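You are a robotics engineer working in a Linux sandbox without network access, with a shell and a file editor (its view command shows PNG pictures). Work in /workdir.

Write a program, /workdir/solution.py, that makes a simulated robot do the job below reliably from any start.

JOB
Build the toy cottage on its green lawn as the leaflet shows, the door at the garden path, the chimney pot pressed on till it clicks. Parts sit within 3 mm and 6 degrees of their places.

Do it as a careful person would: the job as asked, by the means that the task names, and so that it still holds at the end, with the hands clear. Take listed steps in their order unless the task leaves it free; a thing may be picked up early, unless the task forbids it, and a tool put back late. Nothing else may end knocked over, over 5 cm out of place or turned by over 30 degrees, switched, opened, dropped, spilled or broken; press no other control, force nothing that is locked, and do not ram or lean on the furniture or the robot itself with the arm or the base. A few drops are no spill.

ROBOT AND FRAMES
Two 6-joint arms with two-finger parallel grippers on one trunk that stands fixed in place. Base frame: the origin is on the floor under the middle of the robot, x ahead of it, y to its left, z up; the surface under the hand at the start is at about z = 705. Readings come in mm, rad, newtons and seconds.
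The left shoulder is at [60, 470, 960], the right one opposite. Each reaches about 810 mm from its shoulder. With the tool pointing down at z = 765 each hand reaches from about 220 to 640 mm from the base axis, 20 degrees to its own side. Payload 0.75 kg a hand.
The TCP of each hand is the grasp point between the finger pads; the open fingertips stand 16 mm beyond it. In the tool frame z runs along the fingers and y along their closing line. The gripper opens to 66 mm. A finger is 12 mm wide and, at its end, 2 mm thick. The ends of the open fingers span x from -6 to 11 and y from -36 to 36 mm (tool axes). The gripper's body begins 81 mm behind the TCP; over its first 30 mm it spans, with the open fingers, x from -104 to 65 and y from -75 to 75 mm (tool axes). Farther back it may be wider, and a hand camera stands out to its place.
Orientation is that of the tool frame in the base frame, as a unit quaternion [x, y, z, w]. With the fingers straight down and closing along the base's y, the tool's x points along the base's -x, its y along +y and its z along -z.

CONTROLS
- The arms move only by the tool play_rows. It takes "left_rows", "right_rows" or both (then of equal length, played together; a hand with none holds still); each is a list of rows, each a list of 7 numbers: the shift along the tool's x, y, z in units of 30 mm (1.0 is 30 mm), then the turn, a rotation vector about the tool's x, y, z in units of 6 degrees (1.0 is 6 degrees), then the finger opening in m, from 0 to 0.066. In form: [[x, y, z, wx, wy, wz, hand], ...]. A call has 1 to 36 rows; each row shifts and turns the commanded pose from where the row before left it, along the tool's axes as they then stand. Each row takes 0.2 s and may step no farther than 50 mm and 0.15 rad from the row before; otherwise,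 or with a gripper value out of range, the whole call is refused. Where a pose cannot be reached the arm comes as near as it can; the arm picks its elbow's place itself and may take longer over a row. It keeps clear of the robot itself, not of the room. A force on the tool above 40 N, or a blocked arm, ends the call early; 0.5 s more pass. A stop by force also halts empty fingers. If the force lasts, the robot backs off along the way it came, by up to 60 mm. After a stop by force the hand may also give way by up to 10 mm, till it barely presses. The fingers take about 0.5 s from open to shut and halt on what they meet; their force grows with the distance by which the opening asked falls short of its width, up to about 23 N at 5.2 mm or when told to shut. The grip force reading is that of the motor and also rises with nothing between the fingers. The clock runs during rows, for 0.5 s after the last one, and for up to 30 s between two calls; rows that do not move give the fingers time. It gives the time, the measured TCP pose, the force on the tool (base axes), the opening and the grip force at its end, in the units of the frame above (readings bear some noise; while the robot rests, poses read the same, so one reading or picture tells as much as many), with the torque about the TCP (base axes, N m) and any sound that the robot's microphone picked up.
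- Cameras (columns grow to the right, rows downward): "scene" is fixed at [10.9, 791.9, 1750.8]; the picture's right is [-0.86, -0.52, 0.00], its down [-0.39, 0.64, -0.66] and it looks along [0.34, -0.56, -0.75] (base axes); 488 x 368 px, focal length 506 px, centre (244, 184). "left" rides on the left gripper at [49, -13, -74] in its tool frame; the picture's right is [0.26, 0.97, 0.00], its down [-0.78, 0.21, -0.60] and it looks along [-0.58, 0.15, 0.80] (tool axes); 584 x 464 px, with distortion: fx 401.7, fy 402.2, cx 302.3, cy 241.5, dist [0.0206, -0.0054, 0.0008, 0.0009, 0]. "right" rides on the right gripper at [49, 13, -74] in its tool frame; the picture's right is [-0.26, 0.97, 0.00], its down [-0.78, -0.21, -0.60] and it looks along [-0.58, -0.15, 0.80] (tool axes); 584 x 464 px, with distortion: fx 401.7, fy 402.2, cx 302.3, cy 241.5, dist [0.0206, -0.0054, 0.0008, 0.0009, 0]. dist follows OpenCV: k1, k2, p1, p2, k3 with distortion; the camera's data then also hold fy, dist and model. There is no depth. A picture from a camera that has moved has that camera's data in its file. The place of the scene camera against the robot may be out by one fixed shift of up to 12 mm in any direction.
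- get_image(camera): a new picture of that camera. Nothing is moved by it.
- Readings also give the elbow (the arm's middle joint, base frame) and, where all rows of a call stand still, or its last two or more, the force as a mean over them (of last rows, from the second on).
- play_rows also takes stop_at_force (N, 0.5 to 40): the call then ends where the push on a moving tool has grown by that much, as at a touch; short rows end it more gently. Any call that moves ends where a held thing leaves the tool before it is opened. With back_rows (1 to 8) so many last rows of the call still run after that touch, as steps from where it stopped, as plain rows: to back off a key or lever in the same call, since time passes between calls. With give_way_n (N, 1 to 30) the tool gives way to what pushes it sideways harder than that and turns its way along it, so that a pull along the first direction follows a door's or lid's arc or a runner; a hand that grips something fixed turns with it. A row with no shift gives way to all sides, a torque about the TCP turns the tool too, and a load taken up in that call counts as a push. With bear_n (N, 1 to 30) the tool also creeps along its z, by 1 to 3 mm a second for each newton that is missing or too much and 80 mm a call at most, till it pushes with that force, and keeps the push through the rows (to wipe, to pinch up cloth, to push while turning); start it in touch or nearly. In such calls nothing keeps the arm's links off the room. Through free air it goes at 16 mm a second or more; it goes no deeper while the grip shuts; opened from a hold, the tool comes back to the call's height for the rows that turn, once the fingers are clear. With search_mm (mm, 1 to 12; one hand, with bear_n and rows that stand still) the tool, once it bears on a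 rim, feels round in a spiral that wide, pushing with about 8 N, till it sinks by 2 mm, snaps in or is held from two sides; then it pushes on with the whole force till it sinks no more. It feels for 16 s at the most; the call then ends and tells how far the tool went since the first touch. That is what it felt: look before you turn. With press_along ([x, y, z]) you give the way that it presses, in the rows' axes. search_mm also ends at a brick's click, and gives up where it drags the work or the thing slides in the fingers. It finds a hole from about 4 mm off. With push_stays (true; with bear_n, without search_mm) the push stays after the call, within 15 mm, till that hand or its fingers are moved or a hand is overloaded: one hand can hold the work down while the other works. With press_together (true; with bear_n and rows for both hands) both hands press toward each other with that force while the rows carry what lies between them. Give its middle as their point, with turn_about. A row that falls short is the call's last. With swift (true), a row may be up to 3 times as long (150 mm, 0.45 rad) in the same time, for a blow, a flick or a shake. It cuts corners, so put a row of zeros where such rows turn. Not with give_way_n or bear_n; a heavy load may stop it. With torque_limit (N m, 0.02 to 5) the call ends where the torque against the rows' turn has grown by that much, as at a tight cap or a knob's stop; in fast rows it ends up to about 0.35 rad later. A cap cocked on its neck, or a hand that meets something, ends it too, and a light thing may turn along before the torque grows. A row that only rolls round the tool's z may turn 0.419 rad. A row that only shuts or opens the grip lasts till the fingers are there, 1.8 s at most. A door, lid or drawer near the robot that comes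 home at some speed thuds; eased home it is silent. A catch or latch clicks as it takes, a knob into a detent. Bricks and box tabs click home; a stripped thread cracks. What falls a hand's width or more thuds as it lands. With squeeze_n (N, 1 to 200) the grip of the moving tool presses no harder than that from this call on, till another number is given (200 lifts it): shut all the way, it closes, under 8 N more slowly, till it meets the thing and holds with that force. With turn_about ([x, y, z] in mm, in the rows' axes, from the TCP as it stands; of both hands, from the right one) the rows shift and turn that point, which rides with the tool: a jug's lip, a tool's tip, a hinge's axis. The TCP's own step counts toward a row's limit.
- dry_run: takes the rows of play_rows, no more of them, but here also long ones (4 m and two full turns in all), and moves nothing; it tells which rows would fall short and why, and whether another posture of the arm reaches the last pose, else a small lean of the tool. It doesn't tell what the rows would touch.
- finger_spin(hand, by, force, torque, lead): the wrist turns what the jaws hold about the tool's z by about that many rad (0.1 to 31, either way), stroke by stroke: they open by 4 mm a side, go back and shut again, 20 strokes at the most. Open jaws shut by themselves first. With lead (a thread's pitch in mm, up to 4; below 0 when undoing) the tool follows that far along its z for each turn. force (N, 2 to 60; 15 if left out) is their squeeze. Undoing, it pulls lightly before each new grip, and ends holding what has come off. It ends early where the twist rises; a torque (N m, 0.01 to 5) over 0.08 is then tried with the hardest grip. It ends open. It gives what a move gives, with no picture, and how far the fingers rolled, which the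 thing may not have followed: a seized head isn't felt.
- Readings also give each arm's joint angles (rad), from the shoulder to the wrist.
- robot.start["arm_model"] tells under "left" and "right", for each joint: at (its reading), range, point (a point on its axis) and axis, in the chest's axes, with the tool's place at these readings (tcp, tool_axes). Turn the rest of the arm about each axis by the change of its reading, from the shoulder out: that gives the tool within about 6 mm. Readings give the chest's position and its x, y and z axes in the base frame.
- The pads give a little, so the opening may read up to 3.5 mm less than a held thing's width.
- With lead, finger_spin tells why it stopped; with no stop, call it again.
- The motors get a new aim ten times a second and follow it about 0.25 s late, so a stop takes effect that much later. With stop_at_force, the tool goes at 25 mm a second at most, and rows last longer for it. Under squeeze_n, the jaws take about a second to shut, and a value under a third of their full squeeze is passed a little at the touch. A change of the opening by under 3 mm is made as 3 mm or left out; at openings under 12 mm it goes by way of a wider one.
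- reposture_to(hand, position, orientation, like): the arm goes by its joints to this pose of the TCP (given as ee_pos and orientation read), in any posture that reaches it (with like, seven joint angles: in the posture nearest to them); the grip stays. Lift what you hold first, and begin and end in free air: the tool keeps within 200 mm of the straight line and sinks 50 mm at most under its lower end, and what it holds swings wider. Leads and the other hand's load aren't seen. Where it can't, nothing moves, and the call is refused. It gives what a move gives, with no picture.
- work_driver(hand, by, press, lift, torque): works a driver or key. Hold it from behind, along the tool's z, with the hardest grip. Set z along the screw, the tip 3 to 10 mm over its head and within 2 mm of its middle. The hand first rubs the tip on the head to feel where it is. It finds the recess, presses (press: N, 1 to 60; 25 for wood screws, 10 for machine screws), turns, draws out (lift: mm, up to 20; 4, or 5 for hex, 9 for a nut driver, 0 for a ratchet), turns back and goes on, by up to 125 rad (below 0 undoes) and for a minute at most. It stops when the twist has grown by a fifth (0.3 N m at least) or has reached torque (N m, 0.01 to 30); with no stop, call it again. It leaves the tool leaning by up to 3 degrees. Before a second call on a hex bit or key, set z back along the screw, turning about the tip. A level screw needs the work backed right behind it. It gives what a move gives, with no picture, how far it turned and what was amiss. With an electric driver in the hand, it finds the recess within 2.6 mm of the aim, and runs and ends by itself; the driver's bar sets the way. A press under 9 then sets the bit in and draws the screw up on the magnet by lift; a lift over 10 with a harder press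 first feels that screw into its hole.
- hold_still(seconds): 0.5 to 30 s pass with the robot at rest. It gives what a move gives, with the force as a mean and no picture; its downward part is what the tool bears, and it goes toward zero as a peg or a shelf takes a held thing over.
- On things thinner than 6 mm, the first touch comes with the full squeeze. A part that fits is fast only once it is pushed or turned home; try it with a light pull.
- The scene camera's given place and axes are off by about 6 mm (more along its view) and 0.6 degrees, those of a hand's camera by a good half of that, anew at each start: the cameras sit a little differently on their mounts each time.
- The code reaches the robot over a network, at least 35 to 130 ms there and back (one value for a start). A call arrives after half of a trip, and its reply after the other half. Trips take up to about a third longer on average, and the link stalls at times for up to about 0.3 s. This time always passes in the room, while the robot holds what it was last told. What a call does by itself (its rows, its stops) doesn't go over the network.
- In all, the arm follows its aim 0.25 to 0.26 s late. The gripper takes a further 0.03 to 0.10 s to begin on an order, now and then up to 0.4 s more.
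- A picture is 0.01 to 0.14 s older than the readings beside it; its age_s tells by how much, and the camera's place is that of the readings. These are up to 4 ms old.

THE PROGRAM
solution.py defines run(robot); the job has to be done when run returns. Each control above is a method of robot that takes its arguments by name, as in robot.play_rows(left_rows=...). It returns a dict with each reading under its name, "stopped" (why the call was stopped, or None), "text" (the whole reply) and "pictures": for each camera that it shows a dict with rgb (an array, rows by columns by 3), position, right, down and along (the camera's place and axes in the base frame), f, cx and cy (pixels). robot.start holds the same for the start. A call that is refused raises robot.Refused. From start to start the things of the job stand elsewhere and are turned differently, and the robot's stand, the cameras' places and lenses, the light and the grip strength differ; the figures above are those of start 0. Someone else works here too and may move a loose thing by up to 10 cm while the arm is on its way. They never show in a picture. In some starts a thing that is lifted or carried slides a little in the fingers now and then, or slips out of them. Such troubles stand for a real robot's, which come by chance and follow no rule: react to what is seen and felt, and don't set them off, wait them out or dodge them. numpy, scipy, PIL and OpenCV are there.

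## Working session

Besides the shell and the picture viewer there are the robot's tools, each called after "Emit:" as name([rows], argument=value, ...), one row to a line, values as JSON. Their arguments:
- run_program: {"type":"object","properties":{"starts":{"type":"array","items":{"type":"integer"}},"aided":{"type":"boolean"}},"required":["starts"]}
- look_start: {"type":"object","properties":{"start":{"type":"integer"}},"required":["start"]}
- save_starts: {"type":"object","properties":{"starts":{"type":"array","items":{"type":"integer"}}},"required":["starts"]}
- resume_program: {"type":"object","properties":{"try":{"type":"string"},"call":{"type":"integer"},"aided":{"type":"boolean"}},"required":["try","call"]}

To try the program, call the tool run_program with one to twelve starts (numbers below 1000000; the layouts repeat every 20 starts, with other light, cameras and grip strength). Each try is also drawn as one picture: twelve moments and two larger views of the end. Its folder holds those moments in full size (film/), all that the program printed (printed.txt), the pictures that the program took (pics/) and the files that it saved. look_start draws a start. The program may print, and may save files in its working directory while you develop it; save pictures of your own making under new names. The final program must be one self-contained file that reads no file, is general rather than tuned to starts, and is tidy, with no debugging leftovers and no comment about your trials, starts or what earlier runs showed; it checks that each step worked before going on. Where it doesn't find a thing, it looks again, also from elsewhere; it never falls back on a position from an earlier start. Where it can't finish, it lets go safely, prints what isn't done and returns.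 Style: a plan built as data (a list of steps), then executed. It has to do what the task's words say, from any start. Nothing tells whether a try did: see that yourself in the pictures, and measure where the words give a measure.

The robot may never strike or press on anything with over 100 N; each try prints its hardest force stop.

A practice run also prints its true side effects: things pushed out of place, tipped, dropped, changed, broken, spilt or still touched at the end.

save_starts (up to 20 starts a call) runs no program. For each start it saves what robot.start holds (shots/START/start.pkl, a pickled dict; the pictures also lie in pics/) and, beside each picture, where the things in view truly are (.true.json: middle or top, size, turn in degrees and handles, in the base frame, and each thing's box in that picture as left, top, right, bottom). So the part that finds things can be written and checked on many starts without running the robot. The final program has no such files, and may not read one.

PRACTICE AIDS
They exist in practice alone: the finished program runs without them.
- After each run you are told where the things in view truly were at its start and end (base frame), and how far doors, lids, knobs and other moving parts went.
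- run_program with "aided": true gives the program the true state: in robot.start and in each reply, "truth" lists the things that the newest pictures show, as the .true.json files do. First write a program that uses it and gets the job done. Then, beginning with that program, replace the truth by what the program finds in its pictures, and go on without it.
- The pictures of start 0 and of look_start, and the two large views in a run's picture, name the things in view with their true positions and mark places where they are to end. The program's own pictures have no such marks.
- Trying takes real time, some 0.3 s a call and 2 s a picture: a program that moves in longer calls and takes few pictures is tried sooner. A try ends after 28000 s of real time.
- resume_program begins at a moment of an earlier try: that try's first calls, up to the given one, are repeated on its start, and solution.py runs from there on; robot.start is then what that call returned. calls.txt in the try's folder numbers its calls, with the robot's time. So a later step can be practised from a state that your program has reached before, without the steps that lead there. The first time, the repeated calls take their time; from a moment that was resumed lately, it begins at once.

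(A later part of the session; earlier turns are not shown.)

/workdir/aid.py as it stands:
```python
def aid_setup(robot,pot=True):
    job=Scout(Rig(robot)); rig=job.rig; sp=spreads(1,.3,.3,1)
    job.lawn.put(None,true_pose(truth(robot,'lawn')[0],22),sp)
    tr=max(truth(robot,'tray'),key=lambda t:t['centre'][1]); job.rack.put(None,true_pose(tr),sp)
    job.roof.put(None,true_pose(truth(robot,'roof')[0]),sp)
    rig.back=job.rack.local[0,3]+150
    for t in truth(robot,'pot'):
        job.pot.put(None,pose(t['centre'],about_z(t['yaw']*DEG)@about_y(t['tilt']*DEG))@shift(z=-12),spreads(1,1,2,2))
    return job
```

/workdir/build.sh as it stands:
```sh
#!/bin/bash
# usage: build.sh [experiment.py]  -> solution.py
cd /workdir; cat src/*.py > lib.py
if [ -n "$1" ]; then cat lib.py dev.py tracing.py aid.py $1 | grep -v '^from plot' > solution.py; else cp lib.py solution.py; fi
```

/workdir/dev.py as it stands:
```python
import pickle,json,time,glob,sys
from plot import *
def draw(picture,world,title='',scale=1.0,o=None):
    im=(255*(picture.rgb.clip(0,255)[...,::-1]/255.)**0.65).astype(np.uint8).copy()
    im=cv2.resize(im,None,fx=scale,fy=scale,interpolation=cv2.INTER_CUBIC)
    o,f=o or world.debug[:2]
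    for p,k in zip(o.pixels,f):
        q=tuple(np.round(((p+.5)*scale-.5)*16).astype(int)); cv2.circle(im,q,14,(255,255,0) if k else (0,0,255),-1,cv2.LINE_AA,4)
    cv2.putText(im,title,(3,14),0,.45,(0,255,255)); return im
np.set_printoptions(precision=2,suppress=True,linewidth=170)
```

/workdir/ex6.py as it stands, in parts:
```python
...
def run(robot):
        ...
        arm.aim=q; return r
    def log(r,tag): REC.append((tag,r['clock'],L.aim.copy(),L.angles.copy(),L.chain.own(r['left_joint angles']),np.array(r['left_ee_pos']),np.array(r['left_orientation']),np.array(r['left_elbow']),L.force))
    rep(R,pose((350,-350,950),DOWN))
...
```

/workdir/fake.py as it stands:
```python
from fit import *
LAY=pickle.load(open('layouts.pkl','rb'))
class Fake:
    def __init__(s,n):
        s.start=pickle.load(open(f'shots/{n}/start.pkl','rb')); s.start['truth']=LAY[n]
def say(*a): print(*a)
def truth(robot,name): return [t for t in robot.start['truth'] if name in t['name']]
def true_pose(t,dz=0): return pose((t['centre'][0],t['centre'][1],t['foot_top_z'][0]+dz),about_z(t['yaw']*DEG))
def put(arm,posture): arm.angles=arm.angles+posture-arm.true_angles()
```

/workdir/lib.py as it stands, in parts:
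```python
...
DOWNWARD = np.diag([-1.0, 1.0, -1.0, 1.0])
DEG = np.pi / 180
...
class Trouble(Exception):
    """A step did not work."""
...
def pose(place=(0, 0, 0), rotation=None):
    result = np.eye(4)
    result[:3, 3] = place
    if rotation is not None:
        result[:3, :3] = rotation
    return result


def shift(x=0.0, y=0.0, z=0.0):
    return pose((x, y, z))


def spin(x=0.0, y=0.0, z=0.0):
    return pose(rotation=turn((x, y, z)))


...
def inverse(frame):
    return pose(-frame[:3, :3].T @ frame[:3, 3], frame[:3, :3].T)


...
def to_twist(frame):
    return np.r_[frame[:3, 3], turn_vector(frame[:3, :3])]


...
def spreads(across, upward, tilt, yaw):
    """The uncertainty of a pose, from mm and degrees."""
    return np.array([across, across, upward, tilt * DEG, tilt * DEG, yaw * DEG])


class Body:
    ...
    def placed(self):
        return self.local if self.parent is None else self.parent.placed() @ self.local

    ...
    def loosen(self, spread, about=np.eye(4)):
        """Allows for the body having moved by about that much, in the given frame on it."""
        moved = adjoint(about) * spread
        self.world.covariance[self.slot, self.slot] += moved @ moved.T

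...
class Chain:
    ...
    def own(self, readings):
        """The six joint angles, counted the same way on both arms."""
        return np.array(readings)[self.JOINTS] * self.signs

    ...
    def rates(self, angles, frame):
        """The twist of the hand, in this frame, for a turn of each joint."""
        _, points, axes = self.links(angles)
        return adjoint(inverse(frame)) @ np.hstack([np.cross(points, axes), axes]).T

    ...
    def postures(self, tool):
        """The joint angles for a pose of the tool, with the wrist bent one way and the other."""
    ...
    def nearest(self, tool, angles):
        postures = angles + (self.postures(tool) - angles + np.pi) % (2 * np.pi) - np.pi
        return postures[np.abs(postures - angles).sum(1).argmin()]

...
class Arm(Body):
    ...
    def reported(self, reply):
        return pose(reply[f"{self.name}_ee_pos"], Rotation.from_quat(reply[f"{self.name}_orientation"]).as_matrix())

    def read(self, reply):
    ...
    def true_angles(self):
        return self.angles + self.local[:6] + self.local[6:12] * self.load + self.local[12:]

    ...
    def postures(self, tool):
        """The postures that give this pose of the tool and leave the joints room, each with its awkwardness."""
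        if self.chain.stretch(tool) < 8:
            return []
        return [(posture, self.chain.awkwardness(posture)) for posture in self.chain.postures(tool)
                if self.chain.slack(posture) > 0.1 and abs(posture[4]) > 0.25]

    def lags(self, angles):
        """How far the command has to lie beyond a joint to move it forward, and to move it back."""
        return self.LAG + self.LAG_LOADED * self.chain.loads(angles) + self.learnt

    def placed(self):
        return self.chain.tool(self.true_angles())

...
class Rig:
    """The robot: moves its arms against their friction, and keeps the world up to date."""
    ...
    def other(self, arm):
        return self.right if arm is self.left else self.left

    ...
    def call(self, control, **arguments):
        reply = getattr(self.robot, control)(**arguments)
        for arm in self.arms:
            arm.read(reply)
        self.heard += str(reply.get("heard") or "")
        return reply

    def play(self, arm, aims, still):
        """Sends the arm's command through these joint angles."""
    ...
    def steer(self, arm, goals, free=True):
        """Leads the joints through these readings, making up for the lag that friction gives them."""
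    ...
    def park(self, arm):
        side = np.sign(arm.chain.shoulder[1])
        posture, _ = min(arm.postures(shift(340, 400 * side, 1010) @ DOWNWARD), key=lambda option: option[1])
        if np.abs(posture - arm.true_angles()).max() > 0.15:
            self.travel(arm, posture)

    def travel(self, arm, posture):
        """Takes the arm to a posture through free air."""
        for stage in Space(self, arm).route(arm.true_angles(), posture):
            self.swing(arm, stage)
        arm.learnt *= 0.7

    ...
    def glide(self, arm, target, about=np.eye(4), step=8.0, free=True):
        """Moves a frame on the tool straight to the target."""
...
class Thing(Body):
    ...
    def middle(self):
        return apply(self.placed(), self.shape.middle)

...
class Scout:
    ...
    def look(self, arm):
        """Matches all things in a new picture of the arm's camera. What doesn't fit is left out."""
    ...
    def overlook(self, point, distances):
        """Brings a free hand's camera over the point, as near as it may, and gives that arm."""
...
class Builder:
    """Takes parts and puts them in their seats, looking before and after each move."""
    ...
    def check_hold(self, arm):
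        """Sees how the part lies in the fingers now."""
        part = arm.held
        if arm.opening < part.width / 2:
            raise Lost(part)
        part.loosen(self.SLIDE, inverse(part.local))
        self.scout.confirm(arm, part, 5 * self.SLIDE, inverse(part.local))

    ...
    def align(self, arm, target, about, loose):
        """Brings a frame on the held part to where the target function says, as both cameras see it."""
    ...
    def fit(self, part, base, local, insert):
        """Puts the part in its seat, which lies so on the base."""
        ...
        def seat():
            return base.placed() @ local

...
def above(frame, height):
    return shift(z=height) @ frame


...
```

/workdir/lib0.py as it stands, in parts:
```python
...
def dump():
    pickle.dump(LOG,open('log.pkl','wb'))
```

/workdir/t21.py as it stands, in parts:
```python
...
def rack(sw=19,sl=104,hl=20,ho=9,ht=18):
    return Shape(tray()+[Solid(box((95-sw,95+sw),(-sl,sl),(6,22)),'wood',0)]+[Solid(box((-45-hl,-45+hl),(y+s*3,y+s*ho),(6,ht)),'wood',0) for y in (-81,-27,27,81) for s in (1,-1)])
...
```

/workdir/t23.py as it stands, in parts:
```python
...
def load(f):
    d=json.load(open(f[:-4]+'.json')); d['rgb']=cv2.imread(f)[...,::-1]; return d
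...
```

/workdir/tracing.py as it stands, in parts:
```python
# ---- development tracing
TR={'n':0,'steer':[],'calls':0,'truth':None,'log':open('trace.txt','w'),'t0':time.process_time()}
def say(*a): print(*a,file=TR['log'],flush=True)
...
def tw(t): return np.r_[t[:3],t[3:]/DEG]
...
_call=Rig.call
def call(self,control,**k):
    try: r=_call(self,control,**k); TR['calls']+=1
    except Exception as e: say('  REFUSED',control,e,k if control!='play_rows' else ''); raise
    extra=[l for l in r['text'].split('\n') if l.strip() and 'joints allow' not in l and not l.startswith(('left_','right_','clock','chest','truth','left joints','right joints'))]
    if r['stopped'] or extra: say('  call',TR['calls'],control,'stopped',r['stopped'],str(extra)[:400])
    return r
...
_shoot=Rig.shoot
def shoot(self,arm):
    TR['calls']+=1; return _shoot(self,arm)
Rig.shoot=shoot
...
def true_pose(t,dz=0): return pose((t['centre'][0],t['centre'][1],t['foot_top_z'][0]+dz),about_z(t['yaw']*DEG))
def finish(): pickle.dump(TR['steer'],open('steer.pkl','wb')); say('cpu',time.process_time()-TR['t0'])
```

```bash
cd /workdir && cat > ex12.py <<'EOF'
def run(robot):
  try:
    job=aid_setup(robot); rig=job.rig; b=Builder(job); L=job.lawn; S=rig.left.chain.shoulder
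    job.look(job.overlook(job.rack.middle(),(400,450)))
    job.look(job.overlook(L.middle(),(300,350,400)))
    def squeeze(arm,n): rig.call('play_rows',**{arm.name+'_rows':[[0]*7]*3},squeeze_n=n)
    def probe(arm,seat):
        p=arm.held; o=rig.other(arm); w=job.world
        def where():
            p.loosen(np.array([1,.2,2,1*DEG,1*DEG,.2*DEG]),inverse(p.local)); b.check_hold(arm); job.look(o); return tw(to_twist(inverse(above(seat(),16))@p.placed()))
        b.align(arm,lambda:seat()@shift(0,0,36),np.eye(4),spreads(1,1,1,1))
        log=[]; TR['quiet']=True
        for j in range(6):
            for d in (1,1,1,-1,-1,-1,-1,1,1):
                g=arm.angles.copy(); g[j]+=d*(4,4,5,10,10,20)[j]*1e-3; rig.steer(arm,[g])
                sl=slice(arm.slot.start+12,arm.slot.stop); w.covariance[sl,sl]+=np.eye(6)*2e-3**2
                job.look(arm); log.append((j,d,arm.aim,arm.angles,arm.true_angles(),inverse(L.placed())@arm.placed(),arm.force))
        pickle.dump((log,L.placed(),[arm.chain.rates(l[4],arm.placed()) for l in log]),open('hyst.pkl','wb')); TR['quiet']=False
        for n,(dx,dy) in zip((3,3,3,3,3,1.5,1.5,1.5,1.5),((1.5,0),(-1.5,0),(0,1.5),(0,-1.5),(1.5,1.5),(1.5,0),(-1.5,0),(0,1.5),(0,-1.5))):
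            T=lambda h: seat()@shift(dx,dy,16+h)
            b.align(arm,lambda:T(2),np.eye(4),spreads(.5,1,.3,.4))
            squeeze(arm,n)
            say('PROBE',n,dx,dy,where(),arm.force,arm.opening,arm.squeeze)
            rig.glide(arm,T(-6),p.local,3,free=False); k=tw(to_twist(inverse(above(seat(),16))@p.placed())); say('PROBE   ',k,arm.force)
            say('PROBE  seen',where(),arm.opening)
            squeeze(arm,200)
            rig.glide(arm,above(p.placed(),10),p.local)
        raise Trouble('done')
    b.fit(job.posts[0],L,shift(-55,40,-16),probe)
  except Exception:
    import traceback; say(traceback.format_exc())
  finally: finish()
EOF
./build.sh ex12.py
```

```text
(no output)
```

Emit:
run_program(starts=[1], aided=true)

```text
start 1: the program ran to its end; ended at 244 s after 309 calls; force stops 0; side effects: cottage post is still touched; picture: runs/016_start1/film.png
truly, at the start (base frame, mm): cottage lawn middle [355.0, 84.0, 716.0], turned -83.0 degrees; grooved corner post middle [253.0, 271.0, 760.0], turned -93.0 degrees; grooved corner post middle [305.0, 268.0, 760.0], turned -93.0 degrees; grooved corner post middle [357.0, 266.0, 760.0], turned -93.0 degrees; grooved corner post middle [409.0, 263.0, 760.0], turned -93.0 degrees; cottage blue window panel middle [365.0, 406.0, 748.0], turned -93.0 degrees; cottage short side panel middle [257.0, 411.0, 748.0], turned -93.0 degrees; cottage short side panel middle [419.0, 403.0, 748.0], turned -93.0 degrees; cottage yellow door panel middle [311.0, 408.0, 748.0], turned -93.0 degrees; cottage roof middle [305.0, -269.0, 752.0], turned 138.0 degrees; chimney pot middle [347.0, -426.0, 714.0], turned 89.0 degrees; wooden play tray middle [336.0, 362.0, 716.0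], turned -93.0 degrees; blue stacking ring middle [535.0, -170.0, 714.0], turned -90.0 degrees; wooden play tray middle [314.0, -242.0, 712.0], turned -88.0 degrees; green stacking ring middle [615.0, -115.0, 714.0], turned -90.0 degrees; leaflet middle [655.0, 186.0, 838.0], turned -87.0 degrees
truly, at the end (base frame, mm): cottage lawn middle [355.0, 85.0, 716.0], turned -83.0 degrees; grooved corner post middle [389.0, 142.0, 780.0], turned -84.0 degrees; grooved corner post middle [305.0, 268.0, 760.0], turned -93.0 degrees; grooved corner post middle [357.0, 266.0, 760.0], turned -93.0 degrees; grooved corner post middle [409.0, 263.0, 760.0], turned -93.0 degrees; cottage blue window panel middle [365.0, 406.0, 748.0], turned -93.0 degrees; cottage short side panel middle [257.0, 411.0, 748.0], turned -93.0 degrees; cottage short side panel middle [419.0, 403.0, 748.0], turned -93.0 degrees; cottage yellow door panel middle [311.0, 408.0, 748.0], turned -93.0 degrees; cottage roof middle [305.0, -269.0, 752.0], turned 138.0 degrees; chimney pot middle [347.0, -426.0, 714.0], turned 89.0 degrees; blue stacking ring middle [535.0, -170.0, 714.0], turned -90.0 degrees; wooden play tray middle [336.0, 362.0, 716.0], turned -93.0 degrees; green stacking ring middle [615.0, -115.0, 714.0], turned -90.0 degrees; leaflet middle [655.0, 186.0, 838.0], turned -87.0 degrees; wooden play tray middle [314.0, -242.0, 712.0], turned -88.0 degrees
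```

```bash
cd /workdir && grep 'PROBE\|Trouble\|^put\|^pickup' runs/016*/trace.txt | cut -c1-140; cat > t30.py <<'EOF'
from fit import *
log,Lp,rates=pickle.load(open(glob.glob('runs/%s*/hyst.pkl'%sys.argv[1])[0],'rb'))
for i in range(1,len(log)):
    j,d,aim,q,tq,T,F=log[i]; p=log[i-1]
    seen=to_twist(inverse(p[5])@T); kin=rates[i]@(q-p[3])
    print(j,'%2d'%d,'lag %6.1f'%((aim-q)[j]*1e3),'dq',np.round((q-p[3])*1e3,1),'true-dq',np.round(((tq-q)-(p[4]-p[3]))*1e3,1),'mm',(seen-kin)[:3])
EOF
python3 t30.py 016
```

```text
pickup left 0.1 [ -4.2   0.   93.  180.   -0.    0. ]
put left 0.1 [  -3.82   -0.01   92.11 -179.61   -0.38    0.4 ]
PROBE 3 1.5 0 [ 1.85  1.14  2.09  0.3  -0.11 -0.15] [ 11.4 -10.3  -4.2] 19.8 5.4
PROBE    [ 2.56 -1.47 -5.56 -0.04 -0.18  0.36] [-0.3  1.6  5.9]
PROBE  seen [ 2.94 -0.22  0.08  0.23 -1.06  0.36] 20.2
PROBE 3 -1.5 0 [-0.8   0.8   5.05 -0.03 -0.14  0.29] [ 9.8 -8.4 -4.8] 19.8 5.7
PROBE    [-0.63 -0.07 -5.87 -0.01 -0.17 -0.14] [2.  0.  4.6]
PROBE  seen [-0.16  0.27 -5.79 -0.36 -0.35 -0.18] 19.8
PROBE 3 0 1.5 [ 2.08  4.21  4.    0.61 -0.4   0.15] [ 10.3 -11.6  -5. ] 19.8 4.9
PROBE    [ 2.34  1.87 -3.57  0.31 -0.65  0.01] [-1.  -0.4  6. ]
PROBE  seen [ 2.87  2.98  0.15  0.61 -0.96  0.06] 19.8
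PROBE 3 0 -1.5 [ 0.32 -1.13  2.43  0.17  0.08 -0.02] [-6.9  7.2  2.8] 19.8 5.2
PROBE    [-1.8  -2.16 -8.06 -0.44  0.34  0.23] [-5.6  5.8  3.5]
PROBE  seen [-0.52 -0.06 -8.42  0.53 -0.44  0.17] 20.2
PROBE 3 1.5 1.5 [ 1.92  1.67  1.55 -0.25  0.13 -0.03] [-2.7  3.7  1.9] 19.8 5.5
PROBE    [ 5.83  3.72 -2.13  0.5  -0.84 -0.05] [ 2.5 -1.3  6.4]
PROBE  seen [ 3.29  3.54  0.44 -0.18  0.82 -0.11] 19.8
PROBE 1.5 1.5 0 [ 1.87  1.3   0.05  0.15 -0.05 -0.25] [-6.5  5.9  1.2] 19.8 4.4
PROBE    [ 4.51  0.01 -4.95  0.04 -0.64  0.03] [ 2.  -2.3  5.6]
PROBE  seen [-0.36  0.3  -4.97 -0.28  3.5   0.06] 19.8
PROBE 1.5 -1.5 0 [-2.28 -0.11  2.33 -0.05  0.15 -0.1 ] [ 9.  -7.7 -4.9] 19.8 4.0
PROBE    [-1.84 -1.44 -6.48 -0.09  0.31 -0.17] [-1.4  1.5  4.5]
PROBE  seen [-1.98 -1.12 -6.27 -0.2   0.17 -0.  ] 19.8
PROBE 1.5 0 1.5 [ 0.64  2.35  1.35  0.11 -0.14 -0.36] [-1.8  2.3  2.6] 19.8 3.8
PROBE    [ 1.81  2.21 -3.37  0.25 -0.29 -0.26] [ 0.5 -0.7  7.2]
PROBE  seen [ 0.9   2.46  0.15 -0.24  0.55 -0.37] 19.8
PROBE 1.5 0 -1.5 [ 1.66 -0.71  4.42 -0.05 -0.2  -0.31] [ 5.6 -5.2 -6.6] 19.8 3.3
PROBE    [ 1.32 -1.47 -5.33 -0.07 -0.1  -0.2 ] [ 2.3 -1.7  4.2]
PROBE  seen [-1.08 -0.44 -5.31  0.09  2.02 -0.15] 19.8
    raise Trouble('done')
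<run_path>.Trouble: done
0  1 lag    3.4 dq [ 3.3  0.9 -0.9  0.1  0.1 -0.3] true-dq [ 0.3  0.3  0.2  0.2  0.5 -0. ] mm [-0.04  0.26  0.19]
0  1 lag    4.0 dq [ 2.5  2.   1.4 -0.3 -1.  -1.1] true-dq [-0.2 -0.  -0.7  0.3  0.3  0.2] mm [ 0.16 -0.14 -0.24]
0 -1 lag   -3.1 dq [-2.9  1.3 -0.8  0.1 -2.4  0.1] true-dq [ 0.1  0.5 -0.1 -0.5  0.2 -0.4] mm [-0.12  0.05  0.23]
0 -1 lag   -3.0 dq [-3.9 -0.   0.7  0.1 -0.1  0. ] true-dq [ 0.1  0.4 -0.6  0.   0.1 -0. ] mm [ 0.11 -0.04  0.04]
0 -1 lag   -2.3 dq [-5.2  0.9 -0.7  0.1  3.7 -0.6] true-dq [ 0.  -0.5  0.1 -0.3  0.7  0.9] mm [-0.12  0.05 -0.19]
0 -1 lag   -1.2 dq [-6.3  0.6 -1.4  0.2 -1.8 -0.1] true-dq [ 0.2  0.6 -0.  -0.2  0.3  0.1] mm [-0.15  0.15  0.32]
0  1 lag    3.7 dq [ 3.   0.1  0.7 -0.4 -0.2  0.1] true-dq [ 0.3 -0.1 -0.2  0.2  0.2  0.2] mm [ 0.18  0.12 -0.11]
0  1 lag    6.2 dq [ 0.1  0.5 -0.5 -0.1  0.4 -0.1] true-dq [ 0.   0.  -0.   0.2  0.2 -0. ] mm [-0.01  0.05  0.01]
1  1 lag   -9.1 dq [ 1.8  8.6  0.9 -0.2  0.  -1.5] true-dq [-0.4  0.3 -0.5 -0.3 -0.1 -0.3] mm [-0.02 -0.21 -0.08]
1  1 lag   -9.8 dq [-0.1  7.5 -0.6  0.2  0.4 -0.3] true-dq [ 0.2  0.1  0.2 -0.1  0.4  0.3] mm [-0.1   0.21  0.08]
1  1 lag   -5.4 dq [-0.   1.9  2.3  0.2 -3.8 -0.4] true-dq [ 0.2  0.  -0.7 -0.2  0.2  0.4] mm [ 0.19 -0.06 -0.17]
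1 -1 lag  -43.9 dq [ 1.8 -0.  -1.2  0.1  1.8  2.1] true-dq [-0.3  0.   0.5 -0.   0.3 -0.4] mm [-0.27  0.02  0.12]
1 -1 lag  -44.3 dq [ 0.  -0.7  0.1 -0.1  0.1 -0.2] true-dq [ 0.1  0.   0.   0.3 -0.   0. ] mm [0.05 0.04 0.01]
1 -1 lag  -44.3 dq [ 0.2 -1.1 -0.2 -0.4  2.4  0.1] true-dq [ 0.2  0.3 -0.1 -0.  -0.6  0.2] mm [ 0.17 -0.02  0.11]
1 -1 lag  -45.4 dq [ 0.2 -0.5 -0.9 -0.1  0.6  0. ] true-dq [ 0.   0.   0.2 -0.  -0.   0. ] mm [-0.06  0.04  0.08]
1  1 lag   -9.2 dq [ 0.3  7.8  1.4 -0.5 -3.8  0.3] true-dq [-0.2 -0.5 -0.2  0.4  0.5 -0.2] mm [-0.01  0.02 -0.33]
1  1 lag   -5.9 dq [ 0.   3.1 -1.1  0.1  1.   0.4] true-dq [-0.1  0.2 -0.  -0.   0.2 -0.5] mm [-0.09  0.02  0.08]
2  1 lag    4.7 dq [-0.4  2.8  0.5  0.2  3.5 -1.2] true-dq [ 0.2 -0.1  0.1  0.  -0.1  1. ] mm [ 0.06  0.12 -0.06]
2  1 lag    4.5 dq [-0.   0.2  0.4 -0.   0.2  0.1] true-dq [ 0.2  0.1 -0.1 -0.4 -0.1  0.2] mm [ 0.05 -0.    0.01]
2  1 lag    4.4 dq [-0.   0.4  0.4 -0.   0.   0. ] true-dq [-0.1  0.   0.   0.  -0.   0. ] mm [-0.03 -0.01  0.02]
2 -1 lag   -6.5 dq [ 0.3  0.4 -9.   0.2 -0.4  0.6] true-dq [-0.2 -0.1 -0.5 -0.4  0.3 -0.5] mm [-0.01 -0.29 -0.13]
2 -1 lag   -8.9 dq [-0.2 -0.1 -6.4 -0.3 -0.8  0.1] true-dq [ 0.3  0.5 -0.5  0.4  0.  -0.2] mm [0.2  0.03 0.15]
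2 -1 lag   -6.5 dq [ 0.   0.7 -9.4 -0.   0.9 -0. ] true-dq [ 0.3  0.4  0.  -0.1  0.1  0. ] mm [-0.01  0.06  0.21]
2 -1 lag   -3.9 dq [  0.2   0.7 -12.    0.1  -0.8   0.1] true-dq [-0.1 -0.3 -0.3 -0.   0.9 -0.3] mm [-0.1  -0.11 -0.16]
2  1 lag    4.7 dq [ 0.3  0.2  0.1 -0.1 -0.3  0.2] true-dq [-0.2  0.2 -0.4  0.   0.3 -0.1] mm [-0.01 -0.08 -0.  ]
2  1 lag    3.9 dq [ 0.3 -0.5  1.4 -0.   0.5  0.1] true-dq [-0.2  0.9 -0.4  0.1 -0.4 -0.2] mm [ 0.03 -0.13  0.33]
3  1 lag    5.7 dq [ 0.   1.7 -1.1  6.5  0.3  0.2] true-dq [ 0.1 -0.7  0.6 -0.1  0.6  0.3] mm [-0.2   0.14 -0.16]
3  1 lag    1.9 dq [-0.2 -0.4  1.2 11.1 -0.2  1.2] true-dq [ 0.1  0.1 -0.4  0.2 -0.2  0.2] mm [ 0.15 -0.13 -0.08]
3  1 lag    5.4 dq [-0.3  0.4 -0.1  7.5  0.5 -0.5] true-dq [ 0.2  0.   0.1  0.6 -0.2  0. ] mm [0.12 0.12 0.02]
3 -1 lag   -4.3 dq [ 0.7  0.4  0.2 -7.9  0.9 -1.6] true-dq [-0.3 -0.3 -0.1 -0.8  0.2 -0.2] mm [-0.14 -0.2  -0.16]
3 -1 lag   -3.9 dq [ 0.1 -0.7  4.4 -8.9 -6.  -0.8] true-dq [-0.2  0.7 -0.2  0.2 -0.5 -0.1] mm [ 0.05 -0.03  0.24]
3 -1 lag   -4.9 dq [-0.6  0.8 -0.9 -8.4  4.4 -1. ] true-dq [0.4 0.1 0.4 0.2 0.  0.2] mm [0.04 0.29 0.13]
3 -1 lag   -5.6 dq [-0.3  0.4  0.5 -8.1 -0.8 -1.9] true-dq [ 0.2 -0.6 -0.1 -0.2  0.2 -0.1] mm [ 0.13  0.04 -0.31]
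3  1 lag    6.6 dq [-0.3  0.1 -0.6  7.  -0.4  1.7] true-dq [ 0.2  0.5  0.1  0.1 -0.3  0.2] mm [0.03 0.04 0.24]
3  1 lag    7.8 dq [ 0.6  0.3  1.   6.7 -2.9  2.4] true-dq [-0.5 -0.4  0.1 -0.3  0.4 -0.2] mm [-0.23 -0.2  -0.19]
4  1 lag   -1.9 dq [-0.1  0.5 -0.9  7.7 13.7 -1.9] true-dq [ 0.  -0.1  0.3  0.2 -0.2  0. ] mm [0.   0.05 0.03]
4  1 lag    1.0 dq [-0.1  0.2 -0.1 -0.1 10.6 -0.5] true-dq [-0.2 -0.3  0.4  0.4 -0.5  0.3] mm [ 0.03 -0.   -0.05]
4  1 lag    2.8 dq [-0.1 -0.2  1.1  0.   9.3  0.5] true-dq [-0.1 -0.2 -0.1  0.1  0.  -0.6] mm [ 0.04 -0.07 -0.15]
4 -1 lag   -8.9 dq [ 0.3  0.6 -1.  -0.1 -5.4 -0.3] true-dq [-0.1 -0.   0.3 -0.1 -0.3  0.4] mm [-0.1  -0.05  0.07]
4 -1 lag   -7.0 dq [-0.2  0.1 -0.2  0.  -8.  -0.1] true-dq [ 0.3  0.2  0.2 -0.1 -0.1  0.1] mm [0.01 0.13 0.11]
4 -1 lag   -6.3 dq [-0.3  0.4  0.5  0.1 -8.6 -0.2] true-dq [ 0.2 -0.3 -0.1  0.1  0.3  0.1] mm [ 0.04  0.07 -0.17]
4 -1 lag   -9.7 dq [ 0.4  0.1  0.2  0.3 -4.8  0.3] true-dq [-0.2  0.2 -0.3 -0.5 -0.2 -0.1] mm [-0.03 -0.24 -0.01]
4  1 lag    0.6 dq [-0.1 -0.3  0.1 -0.8 12.1  0.2] true-dq [ 0.3  0.2  0.   0.3 -0.1  0.2] mm [0.13 0.15 0.1 ]
4  1 lag    2.1 dq [ 0.4  0.8 -1.1 -0.1 11.   0.7] true-dq [-0.4 -0.2  0.5  0.  -0.2 -0.7] mm [-0.18 -0.06  0.03]
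5  1 lag    8.1 dq [-0.3  0.1  0.1  0.6  4.6 16. ] true-dq [-0.1 -0.   0.1  0.1 -0.   0.2] mm [-0.05 -0.01  0.01]
5  1 lag    5.8 dq [ 0.   0.5  0.7 -0.3 -1.  18.9] true-dq [ 0.1 -0.6 -0.1  0.2  0.4  0.2] mm [ 0.08  0.03 -0.3 ]
5  1 lag    6.2 dq [-0.4 -0.   0.1 -0.1 -2.5 18.5] true-dq [ 0.3  0.3  0.1  0.2 -0.1 -0.1] mm [0.1  0.17 0.15]
5 -1 lag   -1.9 dq [  0.2  -0.2   0.3   0.2   0.3 -21.3] true-dq [-0.2  0.3  0.1 -0.2 -0.5  0.1] mm [-0.08 -0.13  0.16]
5 -1 lag   -2.3 dq [  0.1   0.4  -0.6  -0.4   0.5 -20.9] true-dq [-0.1 -0.2  0.1  0.2 -0.3 -0.2] mm [ 0.02 -0.01 -0.04]
5 -1 lag   -4.1 dq [  0.3   0.5  -0.2  -0.3  -0.2 -19.2] true-dq [ 0.  -0.4  0.1 -0.1  0.2 -0.1] mm [-0.02  0.02 -0.16]
5 -1 lag   -2.7 dq [  0.6  -0.3   0.9   0.1  -0.5 -20.9] true-dq [-0.6  0.1 -0.4 -0.2  0.  -0.6] mm [-0.08 -0.3  -0.05]
5  1 lag    7.1 dq [-0.2  0.2 -0.3  0.1  0.3 17.5] true-dq [0.1 0.2 0.2 0.1 0.  0.5] mm [-0.04  0.13  0.16]
5  1 lag    5.9 dq [-0.4  0.4 -0.3  0.2  0.3 19.2] true-dq [ 0.4 -0.   0.4 -0.3 -0.2  0. ] mm [-0.    0.18  0.1 ]
```

```bash
cd /workdir && sed -n '/def call/,/def go/p' src/f_rig.py; sed -n '/^def steer/,/^Rig.steer/p' tracing.py
```

```text
    def call(self, control, **arguments):
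        reply = getattr(self.robot, control)(**arguments)
        for arm in self.arms:
            arm.read(reply)
        self.heard += str(reply.get("heard") or "")
        return reply

    def play(self, arm, aims, still):
        """Sends the arm's command through these joint angles."""
        tools = [arm.chain.tool(aim) for aim in [arm.aim, *aims]]
        rows = []
        for first, last in zip(tools, tools[1:]):
            far, angle = gap(first, last)
            count = int(max(far / 45, angle / 0.14)) + 1
            stages = [blend(first, last, k / count) for k in range(count + 1)]
            rows += [to_twist(inverse(a) @ b) / np.repeat([30, 6 * DEG], 3) for a, b in zip(stages, stages[1:])]
        rows = [[*map(float, row), arm.asked / 1000] for row in rows + [np.zeros(6)] * still]
        arm.aim = aims[-1] if len(aims) else arm.aim
        for first in range(0, len(rows), 36):
            stopped = self.call("play_rows", **{f"{arm.name}_rows": rows[first:first + 36]})["stopped"]
            if stopped:
                arm.aim = arm.angles
                raise Trouble(f"the {arm.name} arm was {stopped}")

    def grip(self, arm, opening):
        arm.asked = float(opening)
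        self.play(arm, [], 3)

    def steer(self, arm, goals, free=True):
        """Leads the joints through these readings, making up for the lag that friction gives them."""
        start = last = arm.angles
        lag, aims, ways = arm.aim - arm.angles, [], np.zeros(6)
        for goal in goals:
            moving = np.abs(goal - last) > 3e-4
            ways = np.where(moving, np.sign(goal - last), ways)
            needed = np.where(moving, np.where(ways > 0, *arm.lags(goal)), lag)
            if np.abs(needed - lag).max() > 0.012:
                aims.append(last + needed)
            lag, last = needed, np.where(moving, goal, last)
            aims.append(last + lag)
        self.play(arm, aims, 1)
        lags = arm.lags(arm.angles)
        for joint in np.flatnonzero(ways * free):
            side = int(ways[joint] < 0)
            surplus = arm.aim[joint] - arm.angles[joint] - lags[side, joint]
            if (arm.angles[joint] - start[joint]) * ways[joint] > 7e-4 or surplus * ways[joint] > 0:
                arm.learnt[side, joint] += (0.4, 0.6, 0.4, 0.25, 0.25, 0.25)[joint] * surplus

    def bear(self, arm, newtons):
        """Adds about so much to the force with which the tool pushes straight down."""
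        levers = arm.chain.rates(arm.true_angles(), pose(arm.placed()[:3, 3]))[2]
        self.play(arm, [arm.aim - newtons * levers * arm.COMPLIANCE], 2)

    def go(self, arm, postures, opening=None):
def steer(self,arm,goals,*a,**k):
    a0,aim0=arm.angles,arm.aim; r=_steer(self,arm,goals,*a,**k); TR['steer'].append((arm.name,a0,aim0,goals[-1],arm.aim,arm.angles,arm.load,len(goals),arm.force)); return r
Rig.steer=steer
```

```bash
cd /workdir && cat > t31.py <<'EOF'
from fit import *
S=pickle.load(open(glob.glob('runs/016*/steer.pkl')[0],'rb'))
for i,(n,a0,aim0,goal,aim,a1,load,k,F) in enumerate(S[:60]):
    print(i,n[0],k,'want',np.round((goal-a0)*1e3,1),'got',np.round((a1-a0)*1e3,1),'needed',np.round((aim-goal)*1e3,1))
EOF
python3 t31.py | sed -n '1,45p'; grep -n "learnt" solution.py
```

```text
0 l 4 want [  -2.3   71.6   28.1    7.7 -103.1    7.3] got [  -7.8   72.3   24.2   14.2 -100.1    0.6] needed [-2.  -3.8  0.   3.  -3.8  3. ]
1 l 4 want [  6.3  78.   23.5  -3.5 -99.6   9. ] got [   4.    73.6   26.1   -5.  -103.6    3.6] needed [ 2.  -4.3  1.6 -3.  -4.5  4.7]
2 l 1 want [2.7 2.6 0.  0.  0.  0. ] got [0.6 1.2 1.1 0.  0.4 0.1] needed [ 2.9 -1.7 -1.  -1.5 -0.6 10. ]
3 l 1 want [ 2.2  1.9 -1.6  0.   0.   0. ] got [ 2.8  4.7 -1.1  0.3 -0.   2.1] needed [ 3.8 -0.8 -7.9 -1.5 -1.   9.9]
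4 l 1 want [-0.7 -3.4  0.   0.   0.   0. ] got [ 1.8  0.1 -1.1 -2.2 -0.3 12. ] needed [  0.2 -25.7  -8.4  -1.9  -0.9   7.8]
5 l 7 want [   0.1 -149.8  -44.3   -1.2  195.4    1.7] got [   0.3 -148.   -40.3   -4.2  192.4    7.3] needed [ -2.8 -26.3  -8.9  -2.7   1.2   5.8]
6 l 1 want [-1.   2.8  2.2  8.1 -9.4 -5.2] got [-0.6  6.8  2.7  6.8 -4.8 -4.5] needed [-1.2 -3.5  0.4  1.8 -3.6 -3. ]
7 l 1 want [ 0.  -4.3  0.   0.  -5.2  0. ] got [-0.2 -9.6  0.9  4.1 -6.6 -2.8] needed [ -1.6 -42.9  -0.2   3.2  -4.8  -3.7]
8 l 1 want [-1.7  5.   0.   0.   0.   0. ] got [-0.   2.6  2.1 -0.  -2.2 -0. ] needed [-1.3 -5.9 -1.  -0.8 -3.4 -0.9]
9 l 1 want [4. 0. 0. 0. 0. 0.] got [ 5.  -0.9  4.4 -0.2 -2.3  2.3] needed [ 3.1 -5.7  1.1 -0.4 -3.5 -0.2]
10 l 1 want [4. 0. 0. 0. 0. 0.] got [ 4.6 -1.6  3.7 -0.1 -2.3  2. ] needed [ 2.7 -6.7  0.1 -0.4 -3.4 -0.7]
11 l 1 want [4. 0. 0. 0. 0. 0.] got [ 3.4 -0.5  4.1 -1.4 -2.6  0.7] needed [ 2.5 -7.6  1.  -0.4 -3.5 -0.4]
12 l 1 want [-4.  0.  0.  0.  0.  0.] got [-1.7 -0.8  2.9  0.6 -4.5  1.3] needed [-2.  -9.6 -0.5 -0.1 -2.6  0.7]
13 l 1 want [-4.  0.  0.  0.  0.  0.] got [-2.7 -1.   3.   0.4 -1.9  1.4] needed [ -2.9 -10.8   0.3  -0.2  -0.2   0.6]
14 l 1 want [-4.  0.  0.  0.  0.  0.] got [-4.  -0.8  3.  -0.7  1.3  1.3] needed [ -3.4 -10.8  -0.5  -0.2  -0.1   0.6]
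15 l 1 want [-4.  0.  0.  0.  0.  0.] got [-4.8 -1.5  2.7 -1.4 -4.   1.8] needed [ -3.4 -11.7   0.2  -0.3  -3.7   1.2]
16 l 1 want [4. 0. 0. 0. 0. 0.] got [ 4.8 -1.8  4.7 -1.5 -1.8  2.3] needed [  2.7 -12.3   1.6  -0.5  -1.9   1.2]
17 l 1 want [4. 0. 0. 0. 0. 0.] got [ 2.  -1.7  3.8 -1.2 -1.8  2. ] needed [  2.4 -12.5   0.9  -0.1  -1.8   1.1]
18 l 1 want [0. 4. 0. 0. 0. 0.] got [ 2.7  7.1  4.  -0.6 -1.9 -1.6] needed [ 6.2 -4.5  1.4 -0.  -2.1  1.2]
19 l 1 want [0. 4. 0. 0. 0. 0.] got [ 1.3  5.8  3.7 -0.4 -2.  -0.4] needed [ 4.4 -6.4  0.6  0.2 -2.1  2.7]
20 l 1 want [0. 4. 0. 0. 0. 0.] got [ 1.9  0.5  5.1 -1.1 -5.4  0.1] needed [ 4.5 -7.4  1.2  0.  -2.6  3.1]
21 l 1 want [ 0. -4.  0.  0.  0.  0.] got [ 2.8 -2.4  3.4 -0.3 -0.5  2.7] needed [  4.5 -39.9  -1.2  -0.2   1.3   3.4]
22 l 1 want [ 0. -4.  0.  0.  0.  0.] got [ 1.6 -3.2  5.  -1.1 -2.4  0.8] needed [  2.7 -40.9   0.1  -0.3  -0.6   1.3]
23 l 1 want [ 0. -4.  0.  0.  0.  0.] got [ 1.6 -3.2  4.6 -1.  -0.7  0.4] needed [  2.7 -41.4   0.   -0.2  -0.7   1.5]
24 l 1 want [ 0. -4.  0.  0.  0.  0.] got [ 1.6 -3.2  4.8 -0.9 -3.2  0.4] needed [  2.5 -41.9   0.2   0.3  -3.1   1.4]
25 l 1 want [0. 4. 0. 0. 0. 0.] got [ 1.7  6.3  4.3 -0.7 -5.4  2.2] needed [ 2.4 -5.4  1.1  0.4 -3.7  1.3]
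26 l 1 want [0. 4. 0. 0. 0. 0.] got [ 1.4  0.8  3.9 -0.2 -1.9  1.9] needed [ 2.1 -6.7 -0.3  0.8  0.1  1. ]
27 l 1 want [0. 0. 5. 0. 0. 0.] got [ 1.1  0.2  5.6 -0.5 -0.   1.4] needed [ 2.1 -5.9  0.2  0.7 -0.9  0.6]
28 l 1 want [0. 0. 5. 0. 0. 0.] got [ 1.3 -2.3  5.3 -0.3 -3.3  2.5] needed [ 2.5 -8.7 -0.1  0.5 -4.5  1.8]
29 l 1 want [0. 0. 5. 0. 0. 0.] got [ 1.3 -1.6  4.9 -0.7 -3.3  2.5] needed [ 2.5 -8.8 -0.2  0.5 -4.7  1.7]
30 l 1 want [ 0.  0. -5.  0.  0.  0.] got [ 1.5 -1.4 -5.6 -0.5 -3.1  2.2] needed [  2.5  -9.2 -10.6   0.6  -4.7   1.7]
31 l 1 want [ 0.  0. -5.  0.  0.  0.] got [ 1.7 -1.5 -3.6 -1.  -3.   1.8] needed [  2.1  -9.6 -10.3   0.3  -4.3   1.1]
32 l 1 want [ 0.  0. -5.  0.  0.  0.] got [ 1.5 -1.1 -5.1 -0.5 -2.2  1.7] needed [  2.4  -9.4 -10.9   0.6  -3.5   1.1]
33 l 1 want [ 0.  0. -5.  0.  0.  0.] got [ 1.8 -2.  -7.4 -0.4 -3.2  1.9] needed [  2.3 -10.2 -10.9   0.6  -4.4   1.1]
34 l 1 want [0. 0. 5. 0. 0. 0.] got [ 1.6 -2.   3.7 -0.5 -2.5  1.7] needed [  2.1 -10.9  -0.2   0.5  -3.6   1. ]
35 l 1 want [0. 0. 5. 0. 0. 0.] got [ 1.4 -1.6  4.1 -0.4 -1.9  1.6] needed [  1.8 -11.1   0.4   0.6  -3.3   0.8]
36 l 1 want [ 0.  0.  0. 10.  0.  0.] got [ 1.1 -1.4  4.2  6.8 -2.8  1.6] needed [  1.5 -10.6   3.9   2.2  -3.7   0.7]
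37 l 1 want [ 0.  0.  0. 10.  0.  0.] got [ 1.1 -2.7  5.6 10.6 -3.2  3.1] needed [  1.5 -12.3   5.    3.   -4.    0.5]
38 l 1 want [ 0.  0.  0. 10.  0.  0.] got [ 1.6 -2.   4.7  7.2 -2.7  2. ] needed [  1.7 -11.9   3.9   2.9  -3.8  -0.7]
39 l 1 want [  0.   0.   0. -10.   0.   0.] got [ 1.5 -1.6  4.3 -7.4 -1.1 -1.5] needed [  2.1 -12.3   4.   -2.2  -4.3  -0.2]
40 l 1 want [  0.   0.   0. -10.   0.   0.] got [ 1.  -1.6  7.5 -8.2 -8.7  0.4] needed [  1.3 -12.7   3.8  -2.8  -5.2   1.4]
41 l 1 want [  0.   0.   0. -10.   0.   0.] got [ 0.8 -0.8  3.2 -8.5  1.   1. ] needed [  1.2 -12.   -0.6  -3.3   0.8   2.2]
42 l 1 want [  0.   0.   0. -10.   0.   0.] got [ 1.1 -1.4  3.8 -8.8 -2.7 -1. ] needed [  1.8 -12.8   0.4  -3.7  -3.6   3.2]
43 l 1 want [ 0.  0.  0. 10.  0.  0.] got [ 1.7 -1.7  3.4  6.2 -2.8  2.3] needed [  2.1 -13.2  -0.1   3.6  -2.7   5.1]
44 l 1 want [ 0.  0.  0. 10.  0.  0.] got [ 1.8 -1.3  4.4  6.  -4.1  4.5] needed [  2.4 -13.3   0.5   4.5  -2.3   3.4]
793:        self.learnt = np.zeros((2, 6))
864:        return self.LAG + self.LAG_LOADED * self.chain.loads(angles) + self.learnt
1028:                arm.learnt[side, joint] += (0.4, 0.6, 0.4, 0.25, 0.25, 0.25)[joint] * surplus
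1062:        arm.learnt *= 0.7
```

```bash
cd /workdir && cat runs/016*/pics/030_*.json 2>/dev/null | head -30; ls runs/016*/pics | head -20; python3 - <<'EOF'
p='/workdir/tracing.py'; s=open(p).read()
s=s.replace("    try: r=_call(self,control,**k); TR['calls']+=1\n","    try: r=_call(self,control,**k); TR['calls']+=1; TR['raw'].append((control,k,{a:b for a,b in r.items() if a not in ('pictures','truth','text')},[(a.aim,a.angles) for a in self.arms]))\n")
s=s.replace("TR={'n':0,","TR={'raw':[],'n':0,")
s=s.replace("    TR['calls']+=1; return _shoot(self,arm)","    TR['calls']+=1; p=_shoot(self,arm); TR['raw'].append(('shoot',arm.name,p.given,[(a.aim,a.angles) for a in self.arms])); return p")
s=s.replace("def finish(): ","def finish(): pickle.dump(TR['raw'],open('raw.pkl','wb')); ")
open(p,'w').write(s)
EOF
cat > ex13.py <<'EOF'
def run(robot):
  try:
    job=aid_setup(robot); rig=job.rig; b=Builder(job); L=job.lawn; arm=rig.left
    r=robot.get_image(camera='left'); say(list(r), r['text'], {k:v for k,v in r['pictures']['left'].items() if k!='rgb'})
    TR['quiet']=True
    rig.park(rig.right)
    T=L.placed()@shift(-55,40,110)
    goto=lambda T: rig.travel(arm,min(arm.postures(T),key=lambda o:o[1])[0])
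    goto(pose(T[:3,3])@spin(z=-.7)@DOWNWARD)
    def still():
        rig.shoot(arm); rig.call('hold_still',seconds=.5); rig.shoot(arm); rig.play(arm,[],3)
    still()
    for centre in (0,1):
        rig.glide(arm,above(arm.placed(),-10)); still()
        if centre:
            rig.play(arm,[arm.angles+arm.lags(arm.angles).mean(0)],1); still()
        for j,a in ((0,6),(1,25),(2,8),(4,8)):
            a0=arm.aim.copy()
            for d in (1,1.5,2,0,-1,-1.5,-2,0):
                g=a0.copy(); g[j]+=d*a*1e-3; rig.play(arm,[g],1)
  except Exception:
    import traceback; say(traceback.format_exc())
  finally: finish()
EOF
./build.sh ex13.py
```

```text
000_left.json
000_left.png
000_right.json
000_right.png
000_scene.json
000_scene.png
002_left.json
002_left.png
006_left.json
006_left.png
009_left.json
009_left.png
012_left.json
012_left.png
020_left.json
020_left.png
023_right.json
023_right.png
027_left.json
027_left.png
```

Emit:
run_program(starts=[1], aided=true)

```text
start 1: the program ran to its end; ended at 84 s after 86 calls; force stops 0; side effects: none; picture: runs/017_start1/film.png
truly, at the start (base frame, mm): cottage lawn middle [355.0, 84.0, 716.0], turned -83.0 degrees; grooved corner post middle [253.0, 271.0, 760.0], turned -93.0 degrees; grooved corner post middle [305.0, 268.0, 760.0], turned -93.0 degrees; grooved corner post middle [357.0, 266.0, 760.0], turned -93.0 degrees; grooved corner post middle [409.0, 263.0, 760.0], turned -93.0 degrees; cottage blue window panel middle [365.0, 406.0, 748.0], turned -93.0 degrees; cottage short side panel middle [257.0, 411.0, 748.0], turned -93.0 degrees; cottage short side panel middle [419.0, 403.0, 748.0], turned -93.0 degrees; cottage yellow door panel middle [311.0, 408.0, 748.0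], turned -93.0 degrees; cottage roof middle [305.0, -269.0, 752.0], turned 138.0 degrees; chimney pot middle [347.0, -426.0, 714.0], turned 89.0 degrees; wooden play tray middle [336.0, 362.0, 716.0], turned -93.0 degrees; blue stacking ring middle [535.0, -170.0, 714.0], turned -90.0 degrees; wooden play tray middle [314.0, -242.0, 712.0], turned -88.0 degrees; green stacking ring middle [615.0, -115.0, 714.0], turned -90.0 degrees; leaflet middle [655.0, 186.0, 838.0], turned -87.0 degrees
truly, at the end (base frame, mm): cottage lawn middle [355.0, 84.0, 716.0], turned -83.0 degrees; grooved corner post middle [253.0, 271.0, 760.0], turned -93.0 degrees; grooved corner post middle [305.0, 268.0, 760.0], turned -93.0 degrees; grooved corner post middle [357.0, 266.0, 760.0], turned -93.0 degrees; cottage blue window panel middle [365.0, 406.0, 748.0], turned -93.0 degrees; cottage short side panel middle [257.0, 411.0, 748.0], turned -93.0 degrees; cottage yellow door panel middle [311.0, 408.0, 748.0], turned -93.0 degrees; cottage roof middle [305.0, -269.0, 752.0], turned 138.0 degrees; chimney pot middle [347.0, -426.0, 714.0], turned 89.0 degrees; wooden play tray middle [336.0, 362.0, 716.0], turned -93.0 degrees; leaflet middle [655.0, 186.0, 838.0], turned -87.0 degrees; wooden play tray middle [314.0, -242.0, 712.0], turned -88.0 degrees; green stacking ring middle [615.0, -115.0, 714.0], turned -90.0 degrees; blue stacking ring middle [535.0, -170.0, 714.0], turned -90.0 degrees; green hexagon block middle [558.0, -399.0, 724.0], turned -39.0 degrees; blue cylinder block middle [558.0, -293.0, 724.0], turned -73.0 degrees
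```

```bash
cd /workdir && cut -c1-900 runs/017*/trace.txt | head -20; cat > t32.py <<'EOF'
from fake import *
R=pickle.load(open(glob.glob('runs/%s*/raw.pkl'%sys.argv[1])[0],'rb'))
rig=Rig(Fake(1)); a=rig.left; q0=None
for c,k,r,st in R[2:]:
    if c=='shoot':
        print('shoot',' '*60,np.round((st[0][1]-q0)*1e3,1)); continue
    q=a.chain.own(r['left_joint angles']); q0=q if q0 is None else q0
    print(c[:4],'aim',np.round((st[0][0]-q0)*1e3).astype(int),'read',np.round((q-q0)*1e3).astype(int),'fused',np.round((st[0][1]-q0)*1e3,1),'pose',np.round((a.chain.nearest(a.reported(r),q)-q0)*1e3,1))
EOF
python3 t32.py 017
```

```text
  match d001 call 0 left finger 0.78/68 finger 0.97/75
  match d002 call 0 right finger 0.97/71 finger 1.00/68
['stopped', 'text', 'taken', 'truth', 'pictures'] taken {'position': array([ 321.4,  361.9, 1091.7]), 'right': array([-0.25,  0.97,  0.01]), 'down': array([0.78, 0.2 , 0.59]), 'along': array([ 0.57,  0.15, -0.81]), 'f': 401.7, 'cx': 302.3, 'cy': 241.5, 'fy': 402.2, 'dist': array([ 0.02, -0.01,  0.  ,  0.  ,  0.  ]), 'model': 'radial', 'age_s': 0.047}
cpu 0.692759841Traceback (most recent call last):
  File "/workdir/t32.py", line 6, in <module>
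    print('shoot',' '*60,np.round((st[0][1]-q0)*1e3,1)); continue
                                   ~~~~~~~~^~~
TypeError: unsupported operand type(s) for -: 'float' and 'NoneType'
```

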